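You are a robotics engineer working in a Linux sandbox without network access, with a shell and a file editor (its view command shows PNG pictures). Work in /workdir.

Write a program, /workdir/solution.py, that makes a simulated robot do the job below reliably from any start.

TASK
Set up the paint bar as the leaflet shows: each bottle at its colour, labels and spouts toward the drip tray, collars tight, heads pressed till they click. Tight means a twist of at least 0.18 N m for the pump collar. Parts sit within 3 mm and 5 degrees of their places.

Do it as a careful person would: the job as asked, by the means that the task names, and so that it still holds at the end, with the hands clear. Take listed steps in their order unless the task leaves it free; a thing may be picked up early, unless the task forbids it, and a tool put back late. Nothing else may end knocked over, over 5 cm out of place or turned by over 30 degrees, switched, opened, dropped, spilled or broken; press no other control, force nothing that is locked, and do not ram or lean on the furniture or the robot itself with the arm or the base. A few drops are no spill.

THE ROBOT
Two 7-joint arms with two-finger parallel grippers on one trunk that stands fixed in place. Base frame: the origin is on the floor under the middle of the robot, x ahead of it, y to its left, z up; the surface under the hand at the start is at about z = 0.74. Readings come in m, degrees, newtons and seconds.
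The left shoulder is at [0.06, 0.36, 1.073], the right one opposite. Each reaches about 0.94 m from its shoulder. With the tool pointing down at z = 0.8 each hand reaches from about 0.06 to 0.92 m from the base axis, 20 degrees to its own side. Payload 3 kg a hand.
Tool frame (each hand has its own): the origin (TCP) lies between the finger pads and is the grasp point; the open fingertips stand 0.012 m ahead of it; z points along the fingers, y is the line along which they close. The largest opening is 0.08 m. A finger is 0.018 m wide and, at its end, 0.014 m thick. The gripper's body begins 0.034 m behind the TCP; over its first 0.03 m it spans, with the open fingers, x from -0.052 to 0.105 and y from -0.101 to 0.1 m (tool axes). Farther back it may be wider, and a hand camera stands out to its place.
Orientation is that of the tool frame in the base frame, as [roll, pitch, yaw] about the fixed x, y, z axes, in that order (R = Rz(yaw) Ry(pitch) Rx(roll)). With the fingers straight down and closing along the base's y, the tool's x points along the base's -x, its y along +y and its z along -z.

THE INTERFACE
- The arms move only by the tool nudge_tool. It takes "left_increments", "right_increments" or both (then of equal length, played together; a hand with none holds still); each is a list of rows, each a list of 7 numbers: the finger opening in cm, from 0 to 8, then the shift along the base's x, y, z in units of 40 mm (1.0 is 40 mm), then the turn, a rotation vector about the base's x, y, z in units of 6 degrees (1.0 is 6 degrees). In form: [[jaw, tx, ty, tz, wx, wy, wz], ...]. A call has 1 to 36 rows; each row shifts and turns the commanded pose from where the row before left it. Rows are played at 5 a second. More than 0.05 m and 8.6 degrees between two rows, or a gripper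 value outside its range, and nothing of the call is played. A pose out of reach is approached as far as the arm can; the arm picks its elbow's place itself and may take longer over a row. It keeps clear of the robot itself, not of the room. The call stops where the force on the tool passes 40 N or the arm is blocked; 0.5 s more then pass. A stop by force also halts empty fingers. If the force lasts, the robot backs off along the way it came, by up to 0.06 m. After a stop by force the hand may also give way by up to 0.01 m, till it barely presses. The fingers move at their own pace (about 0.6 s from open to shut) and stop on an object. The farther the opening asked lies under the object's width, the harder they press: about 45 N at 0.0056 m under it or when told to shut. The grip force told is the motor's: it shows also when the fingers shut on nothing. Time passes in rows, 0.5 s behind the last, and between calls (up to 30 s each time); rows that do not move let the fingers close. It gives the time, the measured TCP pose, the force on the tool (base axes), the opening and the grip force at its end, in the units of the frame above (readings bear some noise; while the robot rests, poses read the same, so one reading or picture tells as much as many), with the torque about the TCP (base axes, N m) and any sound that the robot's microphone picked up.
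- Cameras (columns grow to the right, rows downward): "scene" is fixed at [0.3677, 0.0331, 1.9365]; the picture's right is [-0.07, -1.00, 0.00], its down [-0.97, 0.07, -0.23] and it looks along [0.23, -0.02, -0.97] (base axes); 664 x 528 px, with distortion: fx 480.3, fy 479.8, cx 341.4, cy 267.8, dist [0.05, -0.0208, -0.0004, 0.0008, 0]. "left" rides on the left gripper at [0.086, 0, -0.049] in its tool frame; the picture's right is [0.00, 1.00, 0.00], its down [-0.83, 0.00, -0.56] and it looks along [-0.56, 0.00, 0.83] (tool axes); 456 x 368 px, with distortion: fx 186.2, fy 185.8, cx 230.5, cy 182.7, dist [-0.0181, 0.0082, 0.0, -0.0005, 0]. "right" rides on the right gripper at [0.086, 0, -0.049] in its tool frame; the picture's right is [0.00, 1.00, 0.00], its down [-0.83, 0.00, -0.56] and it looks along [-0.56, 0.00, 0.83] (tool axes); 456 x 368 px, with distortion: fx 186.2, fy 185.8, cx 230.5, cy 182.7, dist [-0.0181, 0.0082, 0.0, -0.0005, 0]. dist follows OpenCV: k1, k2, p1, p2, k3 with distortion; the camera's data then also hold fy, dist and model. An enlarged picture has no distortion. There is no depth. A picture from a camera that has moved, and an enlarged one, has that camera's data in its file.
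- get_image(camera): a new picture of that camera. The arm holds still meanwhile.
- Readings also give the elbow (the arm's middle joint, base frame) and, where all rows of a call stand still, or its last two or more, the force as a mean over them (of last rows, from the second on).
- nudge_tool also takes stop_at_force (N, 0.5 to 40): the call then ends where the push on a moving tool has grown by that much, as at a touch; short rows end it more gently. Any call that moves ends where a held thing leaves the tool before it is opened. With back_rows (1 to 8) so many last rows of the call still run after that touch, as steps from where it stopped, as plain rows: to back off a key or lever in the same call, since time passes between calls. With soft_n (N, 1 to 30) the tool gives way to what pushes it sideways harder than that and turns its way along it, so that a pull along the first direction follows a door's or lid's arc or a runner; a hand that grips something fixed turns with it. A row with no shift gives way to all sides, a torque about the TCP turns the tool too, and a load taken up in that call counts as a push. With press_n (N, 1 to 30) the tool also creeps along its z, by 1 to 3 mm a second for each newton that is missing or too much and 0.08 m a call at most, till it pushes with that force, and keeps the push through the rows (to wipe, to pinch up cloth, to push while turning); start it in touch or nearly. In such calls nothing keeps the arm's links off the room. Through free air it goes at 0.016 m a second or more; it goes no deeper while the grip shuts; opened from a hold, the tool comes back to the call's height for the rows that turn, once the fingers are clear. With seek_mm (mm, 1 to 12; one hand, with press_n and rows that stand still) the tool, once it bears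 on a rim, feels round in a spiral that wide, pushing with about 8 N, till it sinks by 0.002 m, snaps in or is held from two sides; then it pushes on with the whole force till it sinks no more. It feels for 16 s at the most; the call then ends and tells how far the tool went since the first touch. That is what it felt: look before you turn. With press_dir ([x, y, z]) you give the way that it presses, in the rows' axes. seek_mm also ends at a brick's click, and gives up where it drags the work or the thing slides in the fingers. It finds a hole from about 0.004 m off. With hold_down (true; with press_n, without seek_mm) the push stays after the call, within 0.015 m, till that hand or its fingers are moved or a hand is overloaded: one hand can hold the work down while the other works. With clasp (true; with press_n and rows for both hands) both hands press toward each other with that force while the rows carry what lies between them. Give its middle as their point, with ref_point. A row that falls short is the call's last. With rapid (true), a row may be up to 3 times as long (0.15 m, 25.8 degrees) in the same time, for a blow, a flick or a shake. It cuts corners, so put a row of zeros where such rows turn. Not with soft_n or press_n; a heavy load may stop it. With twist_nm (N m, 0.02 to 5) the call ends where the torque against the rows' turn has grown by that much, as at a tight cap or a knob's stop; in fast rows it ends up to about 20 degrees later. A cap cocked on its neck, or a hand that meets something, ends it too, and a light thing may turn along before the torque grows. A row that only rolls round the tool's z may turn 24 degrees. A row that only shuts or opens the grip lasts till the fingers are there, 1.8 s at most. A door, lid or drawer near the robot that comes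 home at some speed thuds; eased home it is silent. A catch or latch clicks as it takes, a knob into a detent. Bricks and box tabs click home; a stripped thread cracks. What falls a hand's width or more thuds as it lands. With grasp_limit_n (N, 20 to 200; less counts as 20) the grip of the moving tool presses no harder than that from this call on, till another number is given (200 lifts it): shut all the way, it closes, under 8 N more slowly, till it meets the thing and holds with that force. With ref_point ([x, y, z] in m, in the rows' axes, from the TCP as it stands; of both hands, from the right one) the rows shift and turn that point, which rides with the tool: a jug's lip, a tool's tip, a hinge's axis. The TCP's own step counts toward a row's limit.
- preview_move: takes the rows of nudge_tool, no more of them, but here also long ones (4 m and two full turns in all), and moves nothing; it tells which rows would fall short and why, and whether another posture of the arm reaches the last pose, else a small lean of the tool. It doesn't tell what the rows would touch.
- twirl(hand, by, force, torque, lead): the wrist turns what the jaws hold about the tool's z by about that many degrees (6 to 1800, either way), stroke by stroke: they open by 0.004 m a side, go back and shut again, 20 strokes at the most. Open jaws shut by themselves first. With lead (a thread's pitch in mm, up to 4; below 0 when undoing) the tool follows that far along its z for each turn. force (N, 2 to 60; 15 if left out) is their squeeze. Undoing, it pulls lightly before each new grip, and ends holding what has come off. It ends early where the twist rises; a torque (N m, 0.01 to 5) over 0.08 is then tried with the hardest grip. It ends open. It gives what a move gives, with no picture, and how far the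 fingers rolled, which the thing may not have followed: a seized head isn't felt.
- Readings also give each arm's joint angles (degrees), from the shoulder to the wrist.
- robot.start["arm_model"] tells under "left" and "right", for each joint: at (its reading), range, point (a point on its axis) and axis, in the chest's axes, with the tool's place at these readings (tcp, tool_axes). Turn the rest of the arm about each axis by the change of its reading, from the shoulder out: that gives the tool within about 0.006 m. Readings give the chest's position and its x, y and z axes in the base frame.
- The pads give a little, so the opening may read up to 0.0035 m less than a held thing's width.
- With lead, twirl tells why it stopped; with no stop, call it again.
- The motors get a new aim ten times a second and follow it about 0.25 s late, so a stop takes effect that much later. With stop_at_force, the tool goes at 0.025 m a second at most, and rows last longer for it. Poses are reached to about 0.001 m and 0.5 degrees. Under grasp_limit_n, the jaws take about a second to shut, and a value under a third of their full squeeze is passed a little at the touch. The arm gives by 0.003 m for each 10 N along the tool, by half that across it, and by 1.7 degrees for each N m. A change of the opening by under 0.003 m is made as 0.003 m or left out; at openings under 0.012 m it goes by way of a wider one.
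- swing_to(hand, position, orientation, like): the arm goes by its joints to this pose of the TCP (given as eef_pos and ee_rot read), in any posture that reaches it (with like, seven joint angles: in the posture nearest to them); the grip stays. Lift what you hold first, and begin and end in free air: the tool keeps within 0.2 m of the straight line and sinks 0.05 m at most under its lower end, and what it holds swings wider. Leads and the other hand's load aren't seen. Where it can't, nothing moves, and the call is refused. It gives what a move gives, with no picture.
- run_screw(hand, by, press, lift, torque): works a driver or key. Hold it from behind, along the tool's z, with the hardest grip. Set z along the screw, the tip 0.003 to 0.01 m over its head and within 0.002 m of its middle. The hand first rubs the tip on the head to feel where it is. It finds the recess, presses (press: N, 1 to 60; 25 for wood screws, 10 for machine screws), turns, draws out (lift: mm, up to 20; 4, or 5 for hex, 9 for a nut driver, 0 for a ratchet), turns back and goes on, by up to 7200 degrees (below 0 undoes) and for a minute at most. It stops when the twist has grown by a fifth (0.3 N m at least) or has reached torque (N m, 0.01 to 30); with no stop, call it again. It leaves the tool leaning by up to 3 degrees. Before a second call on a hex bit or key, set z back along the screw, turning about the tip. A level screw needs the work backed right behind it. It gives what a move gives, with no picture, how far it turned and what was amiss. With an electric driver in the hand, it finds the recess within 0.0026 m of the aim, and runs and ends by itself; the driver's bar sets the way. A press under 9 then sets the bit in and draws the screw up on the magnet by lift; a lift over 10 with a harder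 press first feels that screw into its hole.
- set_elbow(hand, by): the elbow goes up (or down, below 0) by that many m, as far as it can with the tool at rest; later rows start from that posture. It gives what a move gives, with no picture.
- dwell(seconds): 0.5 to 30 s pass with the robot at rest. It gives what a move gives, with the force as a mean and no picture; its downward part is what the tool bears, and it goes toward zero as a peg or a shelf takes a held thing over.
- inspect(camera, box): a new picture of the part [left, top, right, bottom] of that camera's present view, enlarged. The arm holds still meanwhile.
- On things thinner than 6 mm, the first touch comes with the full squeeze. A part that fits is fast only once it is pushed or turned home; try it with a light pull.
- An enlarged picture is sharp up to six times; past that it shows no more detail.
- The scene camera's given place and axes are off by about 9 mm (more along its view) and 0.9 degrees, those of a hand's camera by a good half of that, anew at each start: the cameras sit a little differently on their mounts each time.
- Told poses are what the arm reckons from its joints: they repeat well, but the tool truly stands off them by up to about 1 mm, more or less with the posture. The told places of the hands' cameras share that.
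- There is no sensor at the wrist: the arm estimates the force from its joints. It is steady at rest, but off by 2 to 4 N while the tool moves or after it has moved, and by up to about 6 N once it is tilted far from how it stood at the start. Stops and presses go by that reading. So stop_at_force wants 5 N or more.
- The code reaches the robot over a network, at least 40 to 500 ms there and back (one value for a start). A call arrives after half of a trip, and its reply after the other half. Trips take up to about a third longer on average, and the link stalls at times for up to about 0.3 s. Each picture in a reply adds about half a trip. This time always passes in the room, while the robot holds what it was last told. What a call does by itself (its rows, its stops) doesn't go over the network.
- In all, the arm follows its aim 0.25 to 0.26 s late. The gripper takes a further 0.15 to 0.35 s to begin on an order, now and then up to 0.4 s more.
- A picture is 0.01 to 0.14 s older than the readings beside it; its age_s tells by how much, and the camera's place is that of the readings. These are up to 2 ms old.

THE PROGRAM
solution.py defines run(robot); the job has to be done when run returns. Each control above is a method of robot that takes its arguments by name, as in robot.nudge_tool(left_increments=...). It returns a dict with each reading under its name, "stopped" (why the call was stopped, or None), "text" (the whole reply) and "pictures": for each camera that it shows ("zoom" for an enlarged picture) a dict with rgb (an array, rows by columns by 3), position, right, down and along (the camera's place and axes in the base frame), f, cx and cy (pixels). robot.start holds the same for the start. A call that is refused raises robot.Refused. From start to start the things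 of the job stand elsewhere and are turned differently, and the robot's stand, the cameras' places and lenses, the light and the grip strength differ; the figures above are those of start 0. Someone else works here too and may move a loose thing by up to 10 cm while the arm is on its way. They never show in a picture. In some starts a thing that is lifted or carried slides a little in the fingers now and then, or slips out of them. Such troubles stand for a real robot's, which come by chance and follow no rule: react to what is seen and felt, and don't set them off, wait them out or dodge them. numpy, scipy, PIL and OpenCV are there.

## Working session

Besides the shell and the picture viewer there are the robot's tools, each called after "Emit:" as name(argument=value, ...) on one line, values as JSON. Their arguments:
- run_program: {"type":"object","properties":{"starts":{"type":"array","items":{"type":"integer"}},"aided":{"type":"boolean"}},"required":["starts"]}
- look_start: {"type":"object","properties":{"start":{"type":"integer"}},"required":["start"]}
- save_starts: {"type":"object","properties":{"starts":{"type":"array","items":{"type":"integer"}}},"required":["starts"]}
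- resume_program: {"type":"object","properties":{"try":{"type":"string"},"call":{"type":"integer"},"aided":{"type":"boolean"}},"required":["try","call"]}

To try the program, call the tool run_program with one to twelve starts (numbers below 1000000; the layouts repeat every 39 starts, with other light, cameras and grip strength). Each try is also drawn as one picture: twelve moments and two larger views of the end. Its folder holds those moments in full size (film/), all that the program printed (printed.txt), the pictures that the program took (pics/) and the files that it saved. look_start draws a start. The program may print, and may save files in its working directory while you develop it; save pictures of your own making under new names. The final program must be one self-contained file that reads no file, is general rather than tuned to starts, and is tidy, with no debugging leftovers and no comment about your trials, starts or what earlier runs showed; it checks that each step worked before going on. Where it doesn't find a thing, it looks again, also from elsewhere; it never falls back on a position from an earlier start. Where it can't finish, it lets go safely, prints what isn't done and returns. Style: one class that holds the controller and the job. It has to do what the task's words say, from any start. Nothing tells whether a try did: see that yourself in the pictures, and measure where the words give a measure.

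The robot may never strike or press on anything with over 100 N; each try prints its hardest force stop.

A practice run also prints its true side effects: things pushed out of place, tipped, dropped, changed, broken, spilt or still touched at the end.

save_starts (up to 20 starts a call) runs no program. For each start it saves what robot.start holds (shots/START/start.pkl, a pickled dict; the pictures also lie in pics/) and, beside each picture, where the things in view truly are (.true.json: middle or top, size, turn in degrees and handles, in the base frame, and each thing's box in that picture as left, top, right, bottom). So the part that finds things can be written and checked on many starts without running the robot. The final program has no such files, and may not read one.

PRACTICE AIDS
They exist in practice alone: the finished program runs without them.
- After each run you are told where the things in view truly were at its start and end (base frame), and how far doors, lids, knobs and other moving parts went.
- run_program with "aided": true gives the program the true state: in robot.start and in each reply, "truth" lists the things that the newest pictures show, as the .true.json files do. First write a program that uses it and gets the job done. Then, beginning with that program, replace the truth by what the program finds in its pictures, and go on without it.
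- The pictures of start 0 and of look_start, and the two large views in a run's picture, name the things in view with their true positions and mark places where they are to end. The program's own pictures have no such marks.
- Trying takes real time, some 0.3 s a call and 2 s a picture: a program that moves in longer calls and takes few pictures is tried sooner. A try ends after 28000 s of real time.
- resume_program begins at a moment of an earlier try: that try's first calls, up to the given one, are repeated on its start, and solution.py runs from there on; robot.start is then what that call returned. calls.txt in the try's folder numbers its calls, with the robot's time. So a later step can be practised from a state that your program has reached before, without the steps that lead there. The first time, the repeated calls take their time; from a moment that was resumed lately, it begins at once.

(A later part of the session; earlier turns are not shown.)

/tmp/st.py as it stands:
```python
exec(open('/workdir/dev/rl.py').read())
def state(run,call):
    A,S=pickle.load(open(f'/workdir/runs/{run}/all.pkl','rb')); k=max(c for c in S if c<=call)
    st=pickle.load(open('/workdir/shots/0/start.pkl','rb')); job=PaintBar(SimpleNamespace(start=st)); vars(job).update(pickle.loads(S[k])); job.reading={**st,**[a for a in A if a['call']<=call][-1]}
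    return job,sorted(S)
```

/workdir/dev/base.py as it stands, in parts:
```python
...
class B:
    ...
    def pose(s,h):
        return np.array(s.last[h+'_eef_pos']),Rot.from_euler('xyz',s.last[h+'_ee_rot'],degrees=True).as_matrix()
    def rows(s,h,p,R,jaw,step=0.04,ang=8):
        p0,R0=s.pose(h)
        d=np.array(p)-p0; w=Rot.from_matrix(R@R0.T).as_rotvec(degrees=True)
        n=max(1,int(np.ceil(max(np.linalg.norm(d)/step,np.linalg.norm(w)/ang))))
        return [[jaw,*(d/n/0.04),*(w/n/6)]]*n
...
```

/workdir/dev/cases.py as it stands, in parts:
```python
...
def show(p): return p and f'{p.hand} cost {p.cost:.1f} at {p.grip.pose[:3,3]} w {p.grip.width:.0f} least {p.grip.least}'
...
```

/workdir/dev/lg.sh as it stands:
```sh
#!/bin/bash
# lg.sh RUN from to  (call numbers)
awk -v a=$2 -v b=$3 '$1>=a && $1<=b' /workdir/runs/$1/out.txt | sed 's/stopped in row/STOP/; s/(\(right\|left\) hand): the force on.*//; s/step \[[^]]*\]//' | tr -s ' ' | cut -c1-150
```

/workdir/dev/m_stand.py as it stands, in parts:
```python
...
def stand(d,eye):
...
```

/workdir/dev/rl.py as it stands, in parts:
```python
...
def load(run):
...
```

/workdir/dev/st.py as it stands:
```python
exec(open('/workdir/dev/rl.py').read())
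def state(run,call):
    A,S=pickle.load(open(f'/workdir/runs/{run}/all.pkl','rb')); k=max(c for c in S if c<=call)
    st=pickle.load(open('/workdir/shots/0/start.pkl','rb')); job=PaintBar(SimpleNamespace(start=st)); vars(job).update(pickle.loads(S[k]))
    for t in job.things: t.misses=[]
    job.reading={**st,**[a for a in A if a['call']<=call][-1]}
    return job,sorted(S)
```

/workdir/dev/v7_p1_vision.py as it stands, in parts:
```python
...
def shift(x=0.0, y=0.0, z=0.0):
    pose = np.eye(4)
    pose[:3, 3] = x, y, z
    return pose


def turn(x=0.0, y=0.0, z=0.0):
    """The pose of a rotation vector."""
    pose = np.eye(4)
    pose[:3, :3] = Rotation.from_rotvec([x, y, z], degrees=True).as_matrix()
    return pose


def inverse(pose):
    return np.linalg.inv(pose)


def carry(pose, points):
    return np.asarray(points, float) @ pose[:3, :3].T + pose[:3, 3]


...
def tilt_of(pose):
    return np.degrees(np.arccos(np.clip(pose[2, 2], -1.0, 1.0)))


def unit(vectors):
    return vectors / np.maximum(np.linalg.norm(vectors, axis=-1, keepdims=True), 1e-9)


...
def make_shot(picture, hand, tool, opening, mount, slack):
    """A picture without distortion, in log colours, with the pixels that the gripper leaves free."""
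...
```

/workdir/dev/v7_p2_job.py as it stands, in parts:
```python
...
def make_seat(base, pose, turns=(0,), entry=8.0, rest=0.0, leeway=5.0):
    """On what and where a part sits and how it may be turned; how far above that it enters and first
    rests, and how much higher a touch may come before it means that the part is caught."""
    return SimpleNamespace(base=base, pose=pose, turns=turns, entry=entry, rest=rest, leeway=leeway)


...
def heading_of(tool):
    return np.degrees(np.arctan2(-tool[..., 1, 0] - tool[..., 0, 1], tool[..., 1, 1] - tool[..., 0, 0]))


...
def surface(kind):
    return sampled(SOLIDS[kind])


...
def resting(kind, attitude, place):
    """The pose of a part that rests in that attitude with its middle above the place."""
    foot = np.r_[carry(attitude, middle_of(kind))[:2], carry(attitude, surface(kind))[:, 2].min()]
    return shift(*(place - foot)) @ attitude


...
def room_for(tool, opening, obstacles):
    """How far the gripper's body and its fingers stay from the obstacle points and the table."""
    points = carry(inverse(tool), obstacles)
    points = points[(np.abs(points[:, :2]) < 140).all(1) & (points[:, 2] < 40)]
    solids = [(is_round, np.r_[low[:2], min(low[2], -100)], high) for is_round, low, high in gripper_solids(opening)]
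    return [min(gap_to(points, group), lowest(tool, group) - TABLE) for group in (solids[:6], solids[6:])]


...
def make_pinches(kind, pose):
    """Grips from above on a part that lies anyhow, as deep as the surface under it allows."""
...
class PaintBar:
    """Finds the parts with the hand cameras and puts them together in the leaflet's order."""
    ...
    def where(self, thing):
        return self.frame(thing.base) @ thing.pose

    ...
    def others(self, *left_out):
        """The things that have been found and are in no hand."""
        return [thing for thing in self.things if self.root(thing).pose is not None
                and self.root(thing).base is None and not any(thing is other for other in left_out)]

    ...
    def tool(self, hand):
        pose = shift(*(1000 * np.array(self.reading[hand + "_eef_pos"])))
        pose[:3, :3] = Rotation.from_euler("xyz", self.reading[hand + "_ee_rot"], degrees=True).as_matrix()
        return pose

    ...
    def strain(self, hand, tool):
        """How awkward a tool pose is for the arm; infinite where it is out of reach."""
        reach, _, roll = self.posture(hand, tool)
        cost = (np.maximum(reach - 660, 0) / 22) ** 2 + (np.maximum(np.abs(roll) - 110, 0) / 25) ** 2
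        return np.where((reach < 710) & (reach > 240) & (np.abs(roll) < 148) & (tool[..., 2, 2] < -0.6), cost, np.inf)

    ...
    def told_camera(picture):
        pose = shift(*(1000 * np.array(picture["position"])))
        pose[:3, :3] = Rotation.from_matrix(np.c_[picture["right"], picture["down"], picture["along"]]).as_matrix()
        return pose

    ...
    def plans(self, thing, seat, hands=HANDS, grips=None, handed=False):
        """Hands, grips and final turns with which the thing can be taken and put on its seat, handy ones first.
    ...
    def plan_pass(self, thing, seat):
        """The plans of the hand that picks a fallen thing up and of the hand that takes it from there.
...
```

Emit:
resume_program(try="036_start20", call=473, aided=true)

```text
start 20: the program ran to its end; ended at 1210 s after 2 calls; force stops 1, the hardest at 46 N; side effects: pb bottle1 is still touched; picture: runs/038_start20/film.png
truly, at the start (base frame, m): paint bar stand middle [0.676, 0.065, 0.761], turned -146.0 degrees; square yellow paint bottle middle [0.683, 0.343, 0.796], turned -141.0 degrees; pump barrel middle [0.889, -0.138, 0.813], turned -80.0 degrees; square blue paint bottle middle [0.579, 0.499, 0.796], turned 167.0 degrees; pump barrel middle [0.901, -0.207, 0.813], turned -80.0 degrees; square green paint bottle middle [0.526, 0.24, 0.796], turned 35.0 degrees; pump barrel middle [0.913, -0.276, 0.813], turned -80.0 degrees; drip tray middle [0.85, 0.33, 0.748], turned -90.0 degrees; steel grate middle [0.77, 0.37, 0.752], turned -96.0 degrees; pump collar middle [0.617, -0.103, 0.748], turned 179.0 degrees; pump head middle [0.785, -0.156, 0.774], turned -80.0 degrees; pump collar middle [0.611, -0.23, 0.748], turned 156.0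 degrees; pump head middle [0.797, -0.225, 0.774], turned -80.0 degrees; pump collar middle [0.523, -0.218, 0.748], turned -147.0 degrees; pump head middle [0.809, -0.294, 0.774], turned -80.0 degrees; drying board middle [0.81, -0.222, 0.788], turned -80.0 degrees
truly, at the end (base frame, m): paint bar stand middle [0.68, 0.061, 0.761], turned -148.0 degrees; square yellow paint bottle middle [0.76, 0.072, 0.808], turned -148.0 degrees; pump barrel middle [0.889, -0.138, 0.813], turned -80.0 degrees; square blue paint bottle middle [0.465, -0.398, 0.8], turned 160.0 degrees; pump barrel middle [0.901, -0.207, 0.813], turned -80.0 degrees; square green paint bottle middle [0.526, 0.24, 0.796], turned 35.0 degrees; pump barrel middle [0.913, -0.276, 0.813], turned -80.0 degrees; drip tray middle [0.66, 0.09, 0.758], turned -148.0 degrees; steel grate middle [0.66, 0.09, 0.766], turned -147.0 degrees; pump collar middle [0.617, -0.103, 0.748], turned 179.0 degrees; pump head middle [0.785, -0.156, 0.774], turned -80.0 degrees; pump collar middle [0.611, -0.23, 0.748], turned 156.0 degrees; pump head middle [0.797, -0.225, 0.774], turned -80.0 degrees; pump collar middle [0.523, -0.218, 0.748], turned -147.0 degrees; pump head middle [0.809, -0.294, 0.774], turned -80.0 degrees; drying board middle [0.81, -0.222, 0.788], turned -80.0 degrees
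t: 1209.8
left_eef_pos: [0.47, 0.5304, 1.1206]
left_ee_rot: [-180.0, -0.2, 179.8]
left_wrist_force: [-0.4, 0.5, 0.2]
left_ft_torque: [-0.19, -0.01, 0.22]
left_width: 0.08
left_gripper_force: 0.0
left_joint angles: [-1.1, -21.2, -19.3, 132.2, -7.4, 68.2, -16.6]
left_elbow: [0.0181, 0.3869, 1.3961]
right_eef_pos: [0.4633, -0.4012, 0.8373]
right_ee_rot: [-179.6, 0.2, -109.7]
right_wrist_force: [2.6, -0.3, -0.1]
right_ft_torque: [0.08, 0.26, 0.11]
right_width: 0.0466
right_gripper_force: 25.4
right_joint angles: [4.6, 5.6, -9.8, 155.4, 3.1, 18.6, -78.4]
right_elbow: [0.1732, -0.3649, 1.38]
right joints allow a turn about the tool's z of: [240.0, -130.0]
chest position: [0.0, 0.0, 1.0732]
chest axes: [[1.0, 0.0001, 0.0], [-0.0001, 1.0, -0.0001], [0.0, 0.0001, 1.0]]
stops so far: 1, the hardest at 46 N
stopped in row 36 (right hand): the force on the tool passed its limit at 46 N (the readings are from after the stop); the commanded pose is now the measured one
STOPPED stopped in row 36 (right hand): the force on the tool passed its limit at 46 N (the readings are from after the stop); the commanded pose is now the measured one
{'name': 'square blue paint bottle', 'centre': [0.465, -0.398, 0.8], 'size': [0.048, 0.048, 0.112], 'yaw': 160.0, 'tilt': 21, 'foot_top_z': [0.739, 0.861]}
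{'name': 'square blue paint bottle', 'centre': [0.464, -0.398, 0.8], 'size': [0.048, 0.048, 0.112], 'yaw': 160.0, 'tilt': 21, 'foot_top_z': [0.739, 0.861]}
```

```bash
cd /workdir; grep -n "install" runs/037_start20/out.txt | head -6; cat > /tmp/c20.py <<'E'
__name__='x'
exec(open('/workdir/dev/cases.py').read())
import json,glob
L=[l for l in open('/workdir/runs/037_start20/out.txt') if ' install blue' in l]; c=int(L[0].split()[0])
job,S=state('037_start20',c); th=job.bottles[1]
def pshot(i):
    f=glob.glob(f'/workdir/runs/036_start20/pics/{i}_*.json')[0]; d=json.load(open(f)); d['rgb']=cv2.imread(f[:-4]+'png')[...,::-1].copy(); return d
st=pickle.load(open('/workdir/shots/0/start.pkl','rb'))
def shots(ids,hand):
    told=inverse(PaintBar(SimpleNamespace(start=st)).tool(hand))@PaintBar.told_camera(st['pictures'][hand]); out=[]
    for i in ids:
        d=pshot(i); s=make_shot(d,hand,PaintBar.told_camera(d)@inverse(told),80,job.mounts[hand],1.5); s.loads=[]; s.grippers=[]; out.append(s)
    return out
for ids in ((264,266,268),(332,334,336),(412,414,416),(480,482,485)):
    th.base,th.fell=None,True; th.pose=resting('bottle',RESTS['bottle'][-1],(635,155,TABLE)); sh=shots(ids,'left')
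    print(job.fit(th,sh,25),end=' '); P=inverse(job.stand.pose)@th.pose
    print('in stand frame: foot',P[:3,3],'neck',carry(P,(0,0,103)))
    a,b=job.plan_pass(th,th.seat); print('  ',show(a),'head %.0f lean %.0f'%(heading_of(th.pose@a.grip.pose),180-tilt_of(th.pose@a.grip.pose)),'closing',a.grip.pose[:3,1].round(2).tolist(),'|',show(b))
    lying=make_seat(None,th.pose); ps=list(job.plans(th,lying,grips=make_pinches('bottle',th.pose))); print('   square pinches',len(ps),[show(p) for p in ps[:3]])
    pickle.dump(th.pose,open(f'/tmp/pose{ids[0]}.pkl','wb'))
E
python3 /tmp/c20.py; awk '{printf "%s:%s:%s ", $1, int($2), substr($4,1,5)} END {print ""}' <(sed -n 60,200p runs/036_start26/calls.txt) | fold -w 220
```

```text
30: 50    94  install tray3
60: 87   186  install grate4
93:119   241  install yellow bottle5
125:155   311  install blue bottle6
155:189   382  install green bottle7
185:223   448  install barrel11
1.2946077566807617 in stand frame: foot [ -79.9 -106.9   22.6] neck [ 22.7 -97.7  24.5]
   left cost 14.2 at [-9.2  5.6 95.4] w 55 least 3 head 0 lean 0 closing [-0.77, 0.05, -0.63] | None
   square pinches 0 []
1.0754028878033357 in stand frame: foot [ -61.3 -100.1   23.7] neck [  41.3 -109.6   25.1]
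   left cost 11.0 at [-10.    0.1  95. ] w 56 least 3 head -10 lean 12 closing [-0.78, 0.01, -0.63] | None
   square pinches 0 []
1.3664241682169904 in stand frame: foot [-87.5 -99.2  23.3] neck [ 15.4 -94.2  25. ]
   right cost 14.9 at [-9.8  5.2 88.1] w 64 least 3 head 160 lean 24 closing [0.55, -0.01, 0.84] | None
   square pinches 0 []
1.1694723260669155 in stand frame: foot [-49. -93.  24.] neck [  51.2 -116.8   23.8]
   right cost 9.3 at [-4.3 -0.  64.3] w 68 least 3 head 160 lean 0 closing [0.76, 0.0, 0.65] | None
   square pinches 0 []
60:143:nudge 61:143:inspe 62:148:nudge 63:148:inspe 64:151:nudge 65:152:nudge 66:154:nudge 67:158:nudge 68:158:get_i 69:161:nudge 70:161:get_i 71:165:nudge 72:165:get_i 73:170:nudge 74:171:set_e 75:171:get_i 76:174:nudge
 77:176:nudge 78:176:get_i 79:179:nudge 80:180:set_e 81:180:get_i 82:183:nudge 83:185:set_e 84:185:get_i 85:190:nudge 86:191:set_e 87:191:get_i 88:194:nudge 89:211:nudge 90:213:set_e 91:213:inspe 92:217:nudge 93:217:insp
e 94:220:nudge 95:222:set_e 96:222:inspe 97:234:nudge 98:235:inspe 99:238:nudge 100:238:inspe 101:244:nudge 102:244:inspe 103:248:nudge 104:248:inspe 105:251:nudge 106:252:inspe 107:264:nudge 108:264:inspe 109:267:nudge 
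110:268:nudge 111:269:nudge 112:271:nudge 113:272:nudge 114:273:nudge 115:274:nudge 116:276:nudge 117:278:nudge 118:285:nudge 119:286:inspe 120:286:inspe 121:288:nudge 122:289:nudge 123:290:nudge 124:291:nudge 125:293:nu
dge 126:297:nudge 127:298:nudge 128:299:nudge 129:301:nudge 130:303:nudge 131:310:nudge 132:311:set_e 133:311:inspe 134:315:nudge 135:316:inspe 136:319:nudge 137:319:inspe 138:324:nudge 139:325:set_e 140:327:swing 141:33
1:nudge 142:332:set_e 143:332:inspe 144:336:nudge 145:337:set_e 146:337:inspe 147:340:nudge 148:341:set_e 149:342:inspe 150:347:nudge 151:348:set_e 152:353:swing 153:358:nudge 154:360:set_e 155:360:inspe 156:363:nudge 15
7:365:set_e 158:365:inspe 159:369:nudge 160:369:inspe 161:371:nudge 162:373:nudge 163:378:nudge 164:379:set_e 165:381:nudge 166:381:get_i 167:384:nudge 168:385:set_e 169:385:get_i 170:388:nudge 171:390:set_e 172:390:get_
i 173:395:nudge 174:395:get_i 175:399:nudge 176:400:nudge 177:400:get_i 178:403:nudge 179:403:get_i 180:406:nudge 181:406:get_i 182:412:nudge 183:412:get_i 184:415:nudge 185:431:nudge 186:431:inspe 187:434:nudge 188:434:
inspe 189:438:nudge 190:438:inspe 191:456:nudge 192:457:set_e 193:457:inspe 194:461:nudge 195:461:inspe 196:465:nudge 197:465:inspe 198:470:nudge 199:470:inspe 200:474:nudge 
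```

```bash
cd /workdir; cat > /tmp/c20b.py <<'E'
__name__='x'
exec(open('/workdir/dev/cases.py').read())
job,S=state('037_start20',155); th=job.bottles[1]
for k in (264,332,412,480):
    th.base,th.fell=None,True; th.pose=P=pickle.load(open(f'/tmp/pose{k}.pkl','rb'))
    print(k,P[:3,3],P[:3,2].round(2).tolist(), 'green in stand', (inverse(job.stand.pose)@job.bottles[2].pose)[:3,3])
    ps=make_pinches('bottle',P); rows=[]
    for g in ps:
        t=P@g.pose
        per={o.name:np.min([room_for(shift(z=z)@t,g.opening,carry(job.where(o),surface(o.kind))) for z in (0,30)],axis=0) for o in job.others(th)}
        b=min(per,key=lambda n:per[n][0]); f=min(per,key=lambda n:per[n][1])
        rows.append((round(g.width),round(g.pose[2,3]),b if per[b][0]<=4 else '',f if per[f][1]<=.5 else '',bool(np.isfinite(job.strain('left',t))or np.isfinite(job.strain('right',t)))))
    import collections
    for r,n in sorted(collections.Counter((a,round(z/20)*20,b,f,s) for a,z,b,f,s in rows).items()): print('   ',r,n)
E
python3 /tmp/c20b.py | head -70
```

```text
264 [682.5 198.1 762.7] [-0.77, -0.63, 0.02] green in stand [  25.8 -229.2   -0.1]
    (26, 100, 'green bottle', '', True) 26
    (26, 100, 'green bottle', 'stand', True) 8
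    (26, 100, 'stand', '', True) 6
    (26, 100, 'stand', 'stand', True) 29
    (48, 20, '', 'stand', True) 18
    (48, 20, '', 'tray', True) 9
    (48, 20, 'green bottle', 'tray', True) 1
    (48, 20, 'stand', 'stand', True) 2
    (48, 20, 'stand', 'tray', True) 1
    (48, 40, '', 'stand', True) 8
    (48, 40, '', 'tray', True) 8
    (48, 40, 'green bottle', 'stand', True) 4
    (48, 40, 'green bottle', 'tray', True) 4
    (48, 60, 'green bottle', 'stand', True) 15
    (48, 60, 'green bottle', 'tray', True) 16
    (48, 60, 'stand', 'stand', True) 1
332 [670.9 182.  763.8] [-0.88, -0.48, 0.01] green in stand [  25.8 -229.2   -0.1]
    (26, 100, 'green bottle', '', True) 39
    (26, 100, 'stand', '', True) 13
    (26, 100, 'stand', 'grate', True) 7
    (26, 100, 'stand', 'tray', True) 3
    (48, 20, '', 'stand', True) 14
    (48, 20, '', 'tray', True) 8
    (48, 20, 'green bottle', 'stand', True) 2
    (48, 20, 'stand', 'stand', True) 6
    (48, 20, 'stand', 'tray', True) 2
    (48, 40, '', 'stand', True) 10
    (48, 40, '', 'tray', True) 6
    (48, 40, 'green bottle', 'stand', True) 4
    (48, 40, 'green bottle', 'tray', True) 4
    (48, 60, 'green bottle', 'stand', True) 19
    (48, 60, 'green bottle', 'tray', True) 12
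    (48, 60, 'stand', 'stand', True) 1
412 [693.1 196.  763.4] [-0.8, -0.6, 0.02] green in stand [  25.8 -229.2   -0.1]
    (26, 100, '', 'stand', True) 6
    (26, 100, '', 'tray', True) 6
    (26, 100, 'green bottle', '', True) 16
    (26, 100, 'green bottle', 'tray', True) 7
    (26, 100, 'stand', 'stand', True) 24
    (26, 100, 'stand', 'tray', True) 2
    (48, 20, '', 'stand', True) 16
    (48, 20, '', 'tray', True) 8
    (48, 20, 'stand', 'stand', True) 8
    (48, 40, '', 'stand', True) 16
    (48, 40, '', 'tray', True) 8
    (48, 60, '', 'stand', True) 16
    (48, 60, '', 'tray', True) 10
    (48, 60, 'stand', 'stand', True) 4
    (48, 60, 'stand', 'tray', True) 2
480 [664.7 169.3 764.2] [-0.94, -0.35, -0.0] green in stand [  25.8 -229.2   -0.1]
    (26, 100, 'green bottle', '', True) 42
    (26, 100, 'green bottle', 'green bottle', True) 2
    (26, 100, 'stand', '', True) 13
    (26, 100, 'stand', 'tray', True) 3
    (26, 100, 'tray', '', True) 4
    (48, 20, '', 'stand', True) 13
    (48, 20, '', 'tray', True) 6
    (48, 20, 'green bottle', 'stand', True) 1
    (48, 20, 'stand', 'stand', True) 4
    (48, 20, 'stand', 'tray', True) 1
    (48, 20, 'yellow bottle', 'stand', True) 4
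    (48, 20, 'yellow bottle', 'tray', True) 3
    (48, 40, '', 'stand', True) 9
    (48, 40, '', 'tray', True) 6
    (48, 40, 'green bottle', 'stand', True) 6
    (48, 40, 'green bottle', 'tray', True) 2
    (48, 40, 'tray', 'stand', True) 1
    (48, 60, 'green bottle', '', True) 8
    (48, 60, 'green bottle', 'stand', True) 24
```

```bash
cd /workdir; cat > solution.py <<'E'
def run(robot):
    s = robot.start
    print('\n'.join(l for l in s.get('text', '').split('\n') if not l.startswith('chest') and 'elbow' not in l)[:1500])
    robot.get_image(camera='scene'); robot.get_image(camera='left'); robot.get_image(camera='right')
E
python3 - <<'E'
import json,glob,os
for f in sorted(glob.glob('/workdir/runs/036_start26/pics/*.json'))[50:95]:
    d=json.load(open(f)); print(os.path.basename(f)[:-5],[round(1000*x) for x in d['position']],end=' | ')
E
```

```text
147_zoom [351, -175, 845] | 162_zoom [508, -90, 964] | 164_zoom [400, 43, 965] | 166_zoom [322, -86, 964] | 173_zoom [349, 3, 968] | 176_zoom [371, -128, 969] | 179_zoom [497, -84, 969] | 186_zoom [480, 151, 957] | 190_zoom [578, 235, 957] | 192_zoom [567, 171, 856] | 198_left [384, 421, 1159] | 202_left [385, 100, 1159] | 205_left [686, 16, 1159] | 207_left [686, 526, 1159] | 210_right [384, -420, 1158] | 212_right [383, -99, 1159] | 215_right [685, -16, 1159] | 217_right [684, -525, 1158] | 221_zoom [618, 348, 957] | 223_zoom [456, 349, 956] | 225_zoom [482, 189, 956] | 229_zoom [494, -82, 970] | 231_zoom [402, 30, 970] | 233_zoom [336, -82, 971] | 235_zoom [604, 335, 956] | 237_zoom [477, 336, 956] | 239_zoom [497, 214, 956] | 242_zoom [468, 344, 855] | 252_zoom [325, -32, 857] | 253_zoom [325, -32, 857] | 254_zoom [325, -32, 857] | 263_zoom [505, -22, 964] | 265_zoom [370, 29, 962] | 267_zoom [326, -84, 962] |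 269_zoom [434, 57, 1027] | 271_zoom [352, -82, 1024] | 273_zoom [565, 281, 969] | 276_zoom [579, 193, 969] | 278_zoom [712, 280, 958] | 280_zoom [556, 338, 956] | 282_zoom [525, 173, 956] | 284_zoom [603, 329, 943] | 294_zoom [537, 88, 955] | 295_zoom [537, 88, 955] | 302_zoom [458, 118, 964] | 
```

Emit:
resume_program(try="036_start26", call=161, aided=true)

```text
start 26: the program ran to its end; ended at 372 s after 3 calls; force stops 0; side effects: none; picture: runs/039_start26/film.png
truly, at the start (base frame, m): paint bar stand middle [0.451, -0.048, 0.761], turned -79.0 degrees; square yellow paint bottle middle [0.609, 0.243, 0.796], turned -26.0 degrees; pump barrel middle [0.808, -0.293, 0.813], turned -88.0 degrees; square blue paint bottle middle [0.694, 0.322, 0.796], turned -26.0 degrees; pump barrel middle [0.811, -0.363, 0.813], turned -88.0 degrees; square green paint bottle middle [0.607, 0.069, 0.796], turned 8.0 degrees; pump barrel middle [0.814, -0.433, 0.813], turned -88.0 degrees; drip tray middle [0.794, 0.237, 0.748], turned -97.0 degrees; steel grate middle [0.495, 0.232, 0.752], turned -107.0 degrees; pump collar middle [0.628, -0.139, 0.748], turned -66.0 degrees; pump head middle [0.703, -0.297, 0.774], turned -88.0 degrees; pump collar middle [0.602, -0.355, 0.754], turned 45.0 degrees; pump head middle [0.706, -0.367, 0.774], turned -88.0 degrees; pump collar middle [0.605, -0.441, 0.754], turned 108.0 degrees; pump head middle [0.708, -0.437, 0.774], turned -88.0 degrees; paint bar leaflet middle [0.95, 0.219, 0.873], turned -91.0 degrees
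truly, at the end (base frame, m): paint bar stand middle [0.451, -0.048, 0.761], turned -79.0 degrees; square yellow paint bottle middle [0.609, 0.243, 0.796], turned -26.0 degrees; pump barrel middle [0.808, -0.293, 0.813], turned -88.0 degrees; square blue paint bottle middle [0.691, 0.327, 0.796], turned -26.0 degrees; pump barrel middle [0.811, -0.363, 0.813], turned -88.0 degrees; square green paint bottle middle [0.607, 0.069, 0.796], turned 8.0 degrees; pump barrel middle [0.814, -0.433, 0.813], turned -88.0 degrees; drip tray middle [0.416, -0.053, 0.758], turned -80.0 degrees; steel grate middle [0.539, 0.282, 0.752], turned -107.0 degrees; pump collar middle [0.628, -0.139, 0.748], turned -66.0 degrees; pump head middle [0.703, -0.297, 0.774], turned -88.0 degrees; pump collar middle [0.602, -0.355, 0.754], turned 45.0 degrees; pump head middle [0.706, -0.367, 0.774], turned -88.0 degrees; pump collar middle [0.605, -0.441, 0.754], turned 108.0 degrees; pump head middle [0.708, -0.437, 0.774], turned -88.0 degrees
t: 371.1
left_eef_pos: [0.4702, 0.5299, 1.1198]
left_ee_rot: [179.9, 0.2, -179.7]
left_wrist_force: [1.0, -0.3, 0.5]
left_mean force: [0.93, -0.33, 0.43]
left_ft_torque: [0.07, 0.19, 0.07]
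left_width: 0.0798
left_gripper_force: 0.2
left_joint angles: [-23.2, -20.1, 0.6, 132.7, 0.2, 67.2, -22.4]
right_eef_pos: [0.4846, 0.1959, 0.8081]
right_ee_rot: [-179.9, 0.1, -17.1]
right_wrist_force: [-0.6, -2.3, 0.3]
right_mean force: [-0.65, -2.44, 0.37]
right_ft_torque: [0.11, 0.1, -0.1]
right_width: 0.0499
right_gripper_force: 0.1
right_joint angles: [50.3, 46.1, 2.7, 89.8, -2.7, 44.2, -108.8]
right joints allow a turn about the tool's z of: [260.0, -120.0]
```

Emit:
resume_program(try="036_start26", call=64, aided=true)

```text
start 26: the program ran to its end; ended at 152 s after 3 calls; force stops 0; side effects: none; picture: runs/040_start26/film.png
truly, at the start (base frame, m): paint bar stand middle [0.451, -0.048, 0.761], turned -79.0 degrees; square yellow paint bottle middle [0.609, 0.243, 0.796], turned -26.0 degrees; pump barrel middle [0.808, -0.293, 0.813], turned -88.0 degrees; square blue paint bottle middle [0.694, 0.322, 0.796], turned -26.0 degrees; pump barrel middle [0.811, -0.363, 0.813], turned -88.0 degrees; square green paint bottle middle [0.607, 0.069, 0.796], turned 8.0 degrees; pump barrel middle [0.814, -0.433, 0.813], turned -88.0 degrees; drip tray middle [0.794, 0.237, 0.748], turned -97.0 degrees; steel grate middle [0.495, 0.232, 0.752], turned -107.0 degrees; pump collar middle [0.628, -0.139, 0.748], turned -66.0 degrees; pump head middle [0.703, -0.297, 0.774], turned -88.0 degrees; pump collar middle [0.602, -0.355, 0.754], turned 45.0 degrees; pump head middle [0.706, -0.367, 0.774], turned -88.0 degrees; pump collar middle [0.605, -0.441, 0.754], turned 108.0 degrees; pump head middle [0.708, -0.437, 0.774], turned -88.0 degrees; paint bar leaflet middle [0.95, 0.219, 0.873], turned -91.0 degrees
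truly, at the end (base frame, m): paint bar stand middle [0.451, -0.048, 0.761], turned -79.0 degrees; square yellow paint bottle middle [0.609, 0.243, 0.796], turned -26.0 degrees; pump barrel middle [0.808, -0.293, 0.813], turned -88.0 degrees; square blue paint bottle middle [0.691, 0.327, 0.796], turned -26.0 degrees; pump barrel middle [0.811, -0.363, 0.813], turned -88.0 degrees; square green paint bottle middle [0.607, 0.069, 0.796], turned 8.0 degrees; pump barrel middle [0.814, -0.433, 0.813], turned -88.0 degrees; drip tray middle [0.794, 0.237, 0.748], turned -97.0 degrees; steel grate middle [0.495, 0.232, 0.752], turned -107.0 degrees; pump collar middle [0.628, -0.139, 0.748], turned -66.0 degrees; pump head middle [0.703, -0.297, 0.774], turned -88.0 degrees; pump collar middle [0.602, -0.355, 0.754], turned 45.0 degrees; pump head middle [0.706, -0.367, 0.774], turned -88.0 degrees; pump collar middle [0.605, -0.441, 0.754], turned 108.0 degrees; pump head middle [0.708, -0.437, 0.774], turned -88.0 degrees; paint bar leaflet middle [0.95, 0.219, 0.873], turned -91.0 degrees
t: 151.1
left_eef_pos: [0.7716, 0.2518, 0.7901]
left_ee_rot: [-178.7, -0.5, 83.1]
left_wrist_force: [-0.4, 0.1, 0.2]
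left_ft_torque: [0.09, -0.07, 0.01]
left_width: 0.0176
left_gripper_force: 0.0
left_joint angles: [2.7, 52.4, 7.6, 81.1, -8.7, 48.3, -83.6]
right_eef_pos: [0.4687, -0.531, 1.1184]
right_ee_rot: [179.9, -0.3, -180.0]
right_wrist_force: [-1.7, -0.3, 0.7]
right_ft_torque: [-0.06, -0.13, -0.01]
right_width: 0.08
right_gripper_force: 0.0
right_joint angles: [-37.8, -20.5, 13.6, 132.6, 5.1, 67.8, -27.0]
left joints allow a turn about the tool's z of: [140.0, -230.0]
stopped in row 5 (left hand): the force on the tool changed by as much as was asked; the commanded pose now lies on the row's line, as far along as the tool got
```

```bash
cd /workdir; for r in 035_start7 035_start11; do n=$(grep "stopped above" runs/$r/out.txt | awk '{print $1}'); dev/lg.sh $r $((n-4)) $n | tail -6; echo; done; grep -l "stopped above" runs/03[2-7]*/out.txt; tail -n +50 runs/036_start26/calls.txt | head -18 | tr '\n' ';'
```

```text
114 290 fit#120 tray n1 q 0.68/0.15 at [674.8 130.9 741.7] 145.5 err [-0.4 0. 1.7] dyaw 0.5 tilt 1.5/0
114 290 fit#121 tray n1 q 0.84/0.75 at [675.4 130.5 741.7] 145.5 err [ 0.2 -0.4 1.7] dyaw 0.5 tilt 1.5/0
114 290 fit#122 tray n4 q 0.91/0.76 at [674.7 131. 740.1] 145.6 err [-0.3 0. 0.1] dyaw 0.6 tilt 0.0/0
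114 290 fit#123 tray n4 q 0.91/0.64 at [674.6 131.2 757.3] 145.6 err [-0.4 0.2 1.3] dyaw 0.6 tilt 179.9/0
115 292 . left 7 [644.5 122.6 794.1] F [-1.4, 0.7, 3.3] T [-0.1, -0.23, -0.01] w 0.0178 STOP 4 
115 292 !! the hand was stopped above its goal

169 340 take tray3 plan(left cost 2.7 at [ 0. -24.4 20. ] head -0 lean 0 yaw 0)
171 351 fit#130 tray n1 q 0.94/0.79 at [687.3 190.2 740.2] 26.7 err [ 0.3 -0.7 0.2] dyaw -0.3 tilt 0.4/0
171 351 fit#131 tray n4 q 0.91/0.81 at [687.1 190.3 740.2] 26.9 err [ 0. -0.7 0.2] dyaw -0.1 tilt 0.3/0
171 351 fit#132 tray n4 q 0.86/0.79 at [687.2 190.1 757.5] 26.8 err [ 0.2 -0.9 1.5] dyaw -0.2 tilt 179.6/0
172 353 . left 7 [674.8 156.8 794.1] F [1.9, -0.7, 1.1] T [0.05, 0.29, -0.12] w 0.0185 STOP 3 
172 353 !! the hand was stopped above its goal

runs/035_start11/out.txt
runs/035_start7/out.txt
50 97.3 s inspect;51 99.5 s nudge_tool;52 99.7 s inspect;53 126.9 s nudge_tool;54 132.1 s nudge_tool;55 132.2 s inspect;56 135.8 s nudge_tool;57 136.0 s inspect;58 139.7 s nudge_tool;59 139.9 s inspect;60 143.5 s nudge_tool;61 143.7 s inspect;62 148.7 s nudge_tool;63 148.9 s inspect;64 151.1 s nudge_tool;65 152.8 s nudge_tool;66 154.7 s nudge_tool;67 158.6 s nudge_tool;
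```

```bash
cd /workdir; cat > /tmp/h.py <<'E'
__name__='x'
exec(open('/workdir/dev/st.py').read())
def tool_of(a,h):
    j=PaintBar.__new__(PaintBar); j.reading=a; return j.tool(h)
# start 26: hover = 36 mm ahead of where it stopped
t=shift(771.6,251.8,790.1); t[:3,:3]=Rotation.from_euler('xyz',[-178.7,-.5,83.1],degrees=True).as_matrix()
for name,p in (('blue',shift(694,322,TABLE)@turn(z=-26)),('yellow',shift(609,243,TABLE)@turn(z=-26))):
    print(name,[np.round(room_for(shift(*(a*unit(t[:3,0]*(1,1,0))))@shift(z=5)@t,18,carry(p,surface('bottle'))),1).tolist() for a in (-20,-10,0,10,20)])
for run,c in (('035_start7',115),('035_start11',172)):
    A,_=pickle.load(open(f'/workdir/runs/{run}/all.pkl','rb')); job,_=state(run,c)
    for k in (c-2,c):
        a=A[k-1]; t=tool_of(a,'left'); print(run,k,t[:3,3],'tilt %.1f'%(180-tilt_of(t)),{o.name:np.round(room_for(t,18,carry(job.where(o),surface(o.kind)))[0]) for o in job.others(job.tray) if room_for(t,18,carry(job.where(o),surface(o.kind)))[0]<30})
    for k in (c-6,c-2,c,c+3):
        print('   ',k,[(x['name'][7:12],x['centre'][:2]) for x in A[k-1]['truth'] or [] if 'bottle' in x['name']])
    print(A[c-1]['args'])
E
python3 /tmp/h.py
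```

```text
blue [[27.8, 42.5], [18.0, 42.5], [8.9, 41.9], [4.9, 36.6], [1.2, 33.2]]
yellow [[32.2, 42.5], [32.1, 42.5], [32.1, 42.5], [32.2, 42.5], [33.4, 42.5]]
035_start7 113 [631.  132.  803.5] tilt 1.4 {'green bottle': np.float64(28.0)}
035_start7 115 [644.5 122.6 794.1] tilt 0.7 {'green bottle': np.float64(27.0)}
    109 [('yello', [0.483, 0.329]), ('blue ', [0.582, 0.331]), ('green', [0.604, 0.239])]
    113 [('yello', [0.483, 0.329]), ('blue ', [0.582, 0.331]), ('green', [0.604, 0.239])]
    115 [('yello', [0.483, 0.329]), ('blue ', [0.582, 0.331]), ('green', [0.604, 0.239])]
    118 [('yello', [0.483, 0.329]), ('blue ', [0.582, 0.331]), ('green', [0.604, 0.239])]
{'left_increments': [[1.8, 0.12454290377939685, -0.08806523103628053, -0.10995259757991108, 0.019566643503929813, 0.03455836284639587, -0.009045484875840065], [1.8, 0.124542903779394, -0.08806523103628124, -0.10995259757991108, 0.019533826858174463, 0.03457672269791096, -0.009046249571669588], [1.8, 0.12454290377939685, -0.08806523103628087, -0.10995259757991108, 0.019501007729384203, 0.034595083958740835, -0.009046857887443607], [1.8, 0.12454290377939685, -0.08806523103628087, -0.10995259757991108, 0.01946818668514604, 0.03461344631133797, -0.009047309812633101], [1.8, 0.124542903779394, -0.08806523103628087, -0.10995259757991108, 0.019435364293080192, 0.0346318094381362, -0.009047605339427181], [1.8, 0.12454290377939685, -0.08806523103628087, -0.10995259757991108, 0.01940254112083029, 0.0346501730215558, -0.009047744462714604], [1.8, 0.0, 0.0, 0.0, 0.0, 0.0, 0.0]], 'stop_at_force': 15}
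035_start11 170 [665.4 152.5 799.3] tilt 0.7 {}
035_start11 172 [674.8 156.8 794.1] tilt 0.6 {}
    166 [('yello', [0.546, 0.364]), ('blue ', [0.705, 0.372]), ('green', [0.497, 0.187])]
    170 [('yello', [0.546, 0.364]), ('blue ', [0.705, 0.372]), ('green', [0.497, 0.187])]
    172 [('yello', [0.546, 0.364]), ('blue ', [0.705, 0.372]), ('green', [0.497, 0.187])]
    175 [('yello', [0.546, 0.364]), ('blue ', [0.705, 0.372]), ('green', [0.497, 0.187])]
{'left_increments': [[1.8, 0.13565060554224714, 0.06723538110739469, -0.10131948056756812, -0.004172099751548505, 0.010704563395948016, -0.00650933747741516], [1.8, 0.13565060554224714, 0.06723538110739469, -0.10131948056756812, -0.004179378999386962, 0.010701677174080578, -0.006509413526276982], [1.8, 0.13565060554224714, 0.06723538110739469, -0.10131948056756812, -0.004186658332055, 0.010698790932835246, -0.006509480137649989], [1.8, 0.13565060554224714, 0.06723538110739469, -0.10131948056756812, -0.004193937738975243, 0.010695904676405814, -0.006509537311435224], [1.8, 0.13565060554224714, 0.06723538110739469, -0.10131948056756812, -0.004201217209570227, 0.010693018408986137, -0.0065095850475507255], [1.8, 0.13565060554224714, 0.06723538110739469, -0.10131948056756812, -0.004208496733262404, 0.010690132134770094, -0.006509623345929405], [1.8, 0.0, 0.0, 0.0, 0.0, 0.0, 0.0]], 'stop_at_force': 15}
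```

```bash
cd /workdir; cat > /tmp/h.py <<'E'
import pickle,glob,numpy as np
np.set_printoptions(suppress=True,precision=1,linewidth=200)
for run,c in (('035_start7',115),('035_start11',172)):
    A,_=pickle.load(open(f'/workdir/runs/{run}/all.pkl','rb'))
    for a in A[c-4:c+2]: print(run,a['call'],a['name'],np.array(a['left_eef_pos'])*1000,a['left_ee_rot'],'F',a['left_wrist_force'],'T',a['left_ft_torque'],a['left_joint angles'],(a['stopped'] or '')[:20])
    print(A[c-3]['text'][-400:])
# all tray hovers: force at the hover
rows=[]
for d in sorted(glob.glob('/workdir/runs/03[2-7]_start*')):
    try: A,_=pickle.load(open(d+'/all.pkl','rb'))
    except Exception: continue
    for a in A:
        if a['name']=='nudge_tool' and not a['stopped']:
            h='left' if 'left_increments' in a['args'] else 'right'
            if len(a['args'][h+'_increments'])>6 and set(a['args'])=={h+'_increments'} and a[h+'_gripper_force']<3:
                rows.append((np.linalg.norm(a[h+'_wrist_force']),d.split('/')[-1],a['call'],a[h+'_wrist_force'],np.array(a[h+'_eef_pos'])*1000))
rows.sort(key=lambda r:-r[0]); print(len(rows))
for r in rows[:8]: print(r)
E
python3 /tmp/h.py
```

```text
Traceback (most recent call last):
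  File "/tmp/h.py", line 5, in <module>
    for a in A[c-4:c+2]: print(run,a['call'],a['name'],np.array(a['left_eef_pos'])*1000,a['left_ee_rot'],'F',a['left_wrist_force'],'T',a['left_ft_torque'],a['left_joint angles'],(a['stopped'] or '')[:20])
                                                                ~^^^^^^^^^^^^^^^^
KeyError: 'left_eef_pos'
```

```bash
cd /workdir; sed -i "s/    for a in A\[c-4:c+2\]: print/    for a in [a for a in A[c-4:c+2] if 'left_eef_pos' in a]: print/" /tmp/h.py; python3 /tmp/h.py
```

```text
035_start7 113 nudge_tool [631.  132.  803.5] [179.9, 1.4, 145.9] F [0.6, 0.5, 0.0] T [-0.16, -0.02, 0.02] [19.7, 34.2, 2.0, 113.3, -1.8, 31.1, -11.3] 
035_start7 115 nudge_tool [644.5 122.6 794.1] [179.8, 0.7, 145.8] F [-1.4, 0.7, 3.3] T [-0.1, -0.23, -0.01] [20.4, 37.6, 1.8, 108.6, -2.1, 33.1, -10.6] stopped in row 4 (le
035_start7 116 nudge_tool [644.2 123.9 794.3] [179.8, 0.8, 145.9] F [1.5, -0.2, 3.0] T [0.03, -0.11, 0.07] [20.2, 37.5, 1.8, 108.8, -2.1, 33.0, -10.7] 
035_start7 117 nudge_tool [643.7 123.6 842.9] [179.7, 0.7, 145.9] F [0.4, 0.8, 0.3] T [-0.06, 0.01, 0.0] [20.0, 31.7, 2.1, 110.0, -2.0, 37.6, -10.8] 
.3, 180.0]
right_wrist_force: [-1.0, -0.7, 0.6]
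right_ft_torque: [0.13, -0.32, -0.07]
right_width: 0.0799
right_gripper_force: 0.1
right_joint angles: [-42.5, -21.4, 17.9, 132.9, 7.0, 67.4, -28.4]
right_elbow: [0.0461, -0.3131, 1.396]
left joints allow a turn about the tool's z of: [230.0, -160.0]
chest position: [0.0, 0.0001, 1.0729]
chest axes: [[1.0, 0.0, 0.0], [0.0, 1.0, 0.0], [0.0, 0.0, 1.0]]
035_start11 170 nudge_tool [665.4 152.5 799.3] [-179.7, 0.6, -152.9] F [1.9, -1.3, -0.3] T [0.27, 0.19, 0.01] [36.4, 40.1, -18.1, 105.8, 19.2, 36.5, 34.0] 
035_start11 172 nudge_tool [674.8 156.8 794.1] [-179.5, 0.4, -153.1] F [1.9, -0.7, 1.1] T [0.05, 0.29, -0.12] [35.0, 41.6, -17.6, 103.8, 19.5, 36.9, 32.9] stopped in row 3 (le
035_start11 173 nudge_tool [674.2 158.9 794.1] [-179.4, 0.4, -153.1] F [1.7, 1.6, 2.4] T [0.17, 0.22, -0.07] [34.9, 41.4, -17.5, 104.2, 19.6, 36.7, 32.7] 
035_start11 174 nudge_tool [674.4 157.  843.2] [-179.5, 0.5, -153.1] F [-0.1, -1.0, -2.1] T [0.22, -0.05, -0.19] [36.3, 35.9, -19.3, 105.2, 17.2, 41.0, 34.3] 
6, 0.2, -179.9]
right_wrist_force: [1.6, -0.7, -0.9]
right_ft_torque: [0.12, 0.02, 0.01]
right_width: 0.0799
right_gripper_force: 0.1
right_joint angles: [-30.1, -20.1, 6.6, 132.6, 2.9, 67.4, -25.0]
right_elbow: [0.0369, -0.3359, 1.3981]
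left joints allow a turn about the tool's z of: [290.0, -100.0]
chest position: [0.0, 0.0, 1.0729]
chest axes: [[1.0, 0.0, 0.0], [0.0, 1.0, 0.0], [0.0, 0.0, 1.0]]
10795
(np.float64(7.749838707999025), '035_start12', 2598, [4.3, 2.6, -5.9], array([ 699.7, -439.9, 1109.9]))
(np.float64(7.660939890117922), '035_start12', 1674, [2.7, 3.6, -6.2], array([ 470.3,  -99.8, 1110.4]))
(np.float64(7.441102068914255), '035_start12', 1709, [2.8, 2.8, -6.3], array([704.2, -99.7, 949.9]))
(np.float64(7.412152184082569), '035_start12', 1899, [3.9, -0.2, -6.3], array([ 506.4,  -59.4, 1059.5]))
(np.float64(7.079548008171143), '035_start2', 1277, [-0.2, 5.2, -4.8], array([ 515.2,   91.6, 1113.6]))
(np.float64(7.049822692805827), '035_start12', 1703, [0.4, 2.7, -6.5], array([641.5, -46. , 949.9]))
(np.float64(6.867313885355758), '035_start12', 2621, [4.6, 3.4, -3.8], array([640.8, -98.8, 950.8]))
(np.float64(6.760917097554148), '035_start12', 2470, [3.9, 0.5, -5.5], array([ 733.1, -205.1,  950.6]))
```

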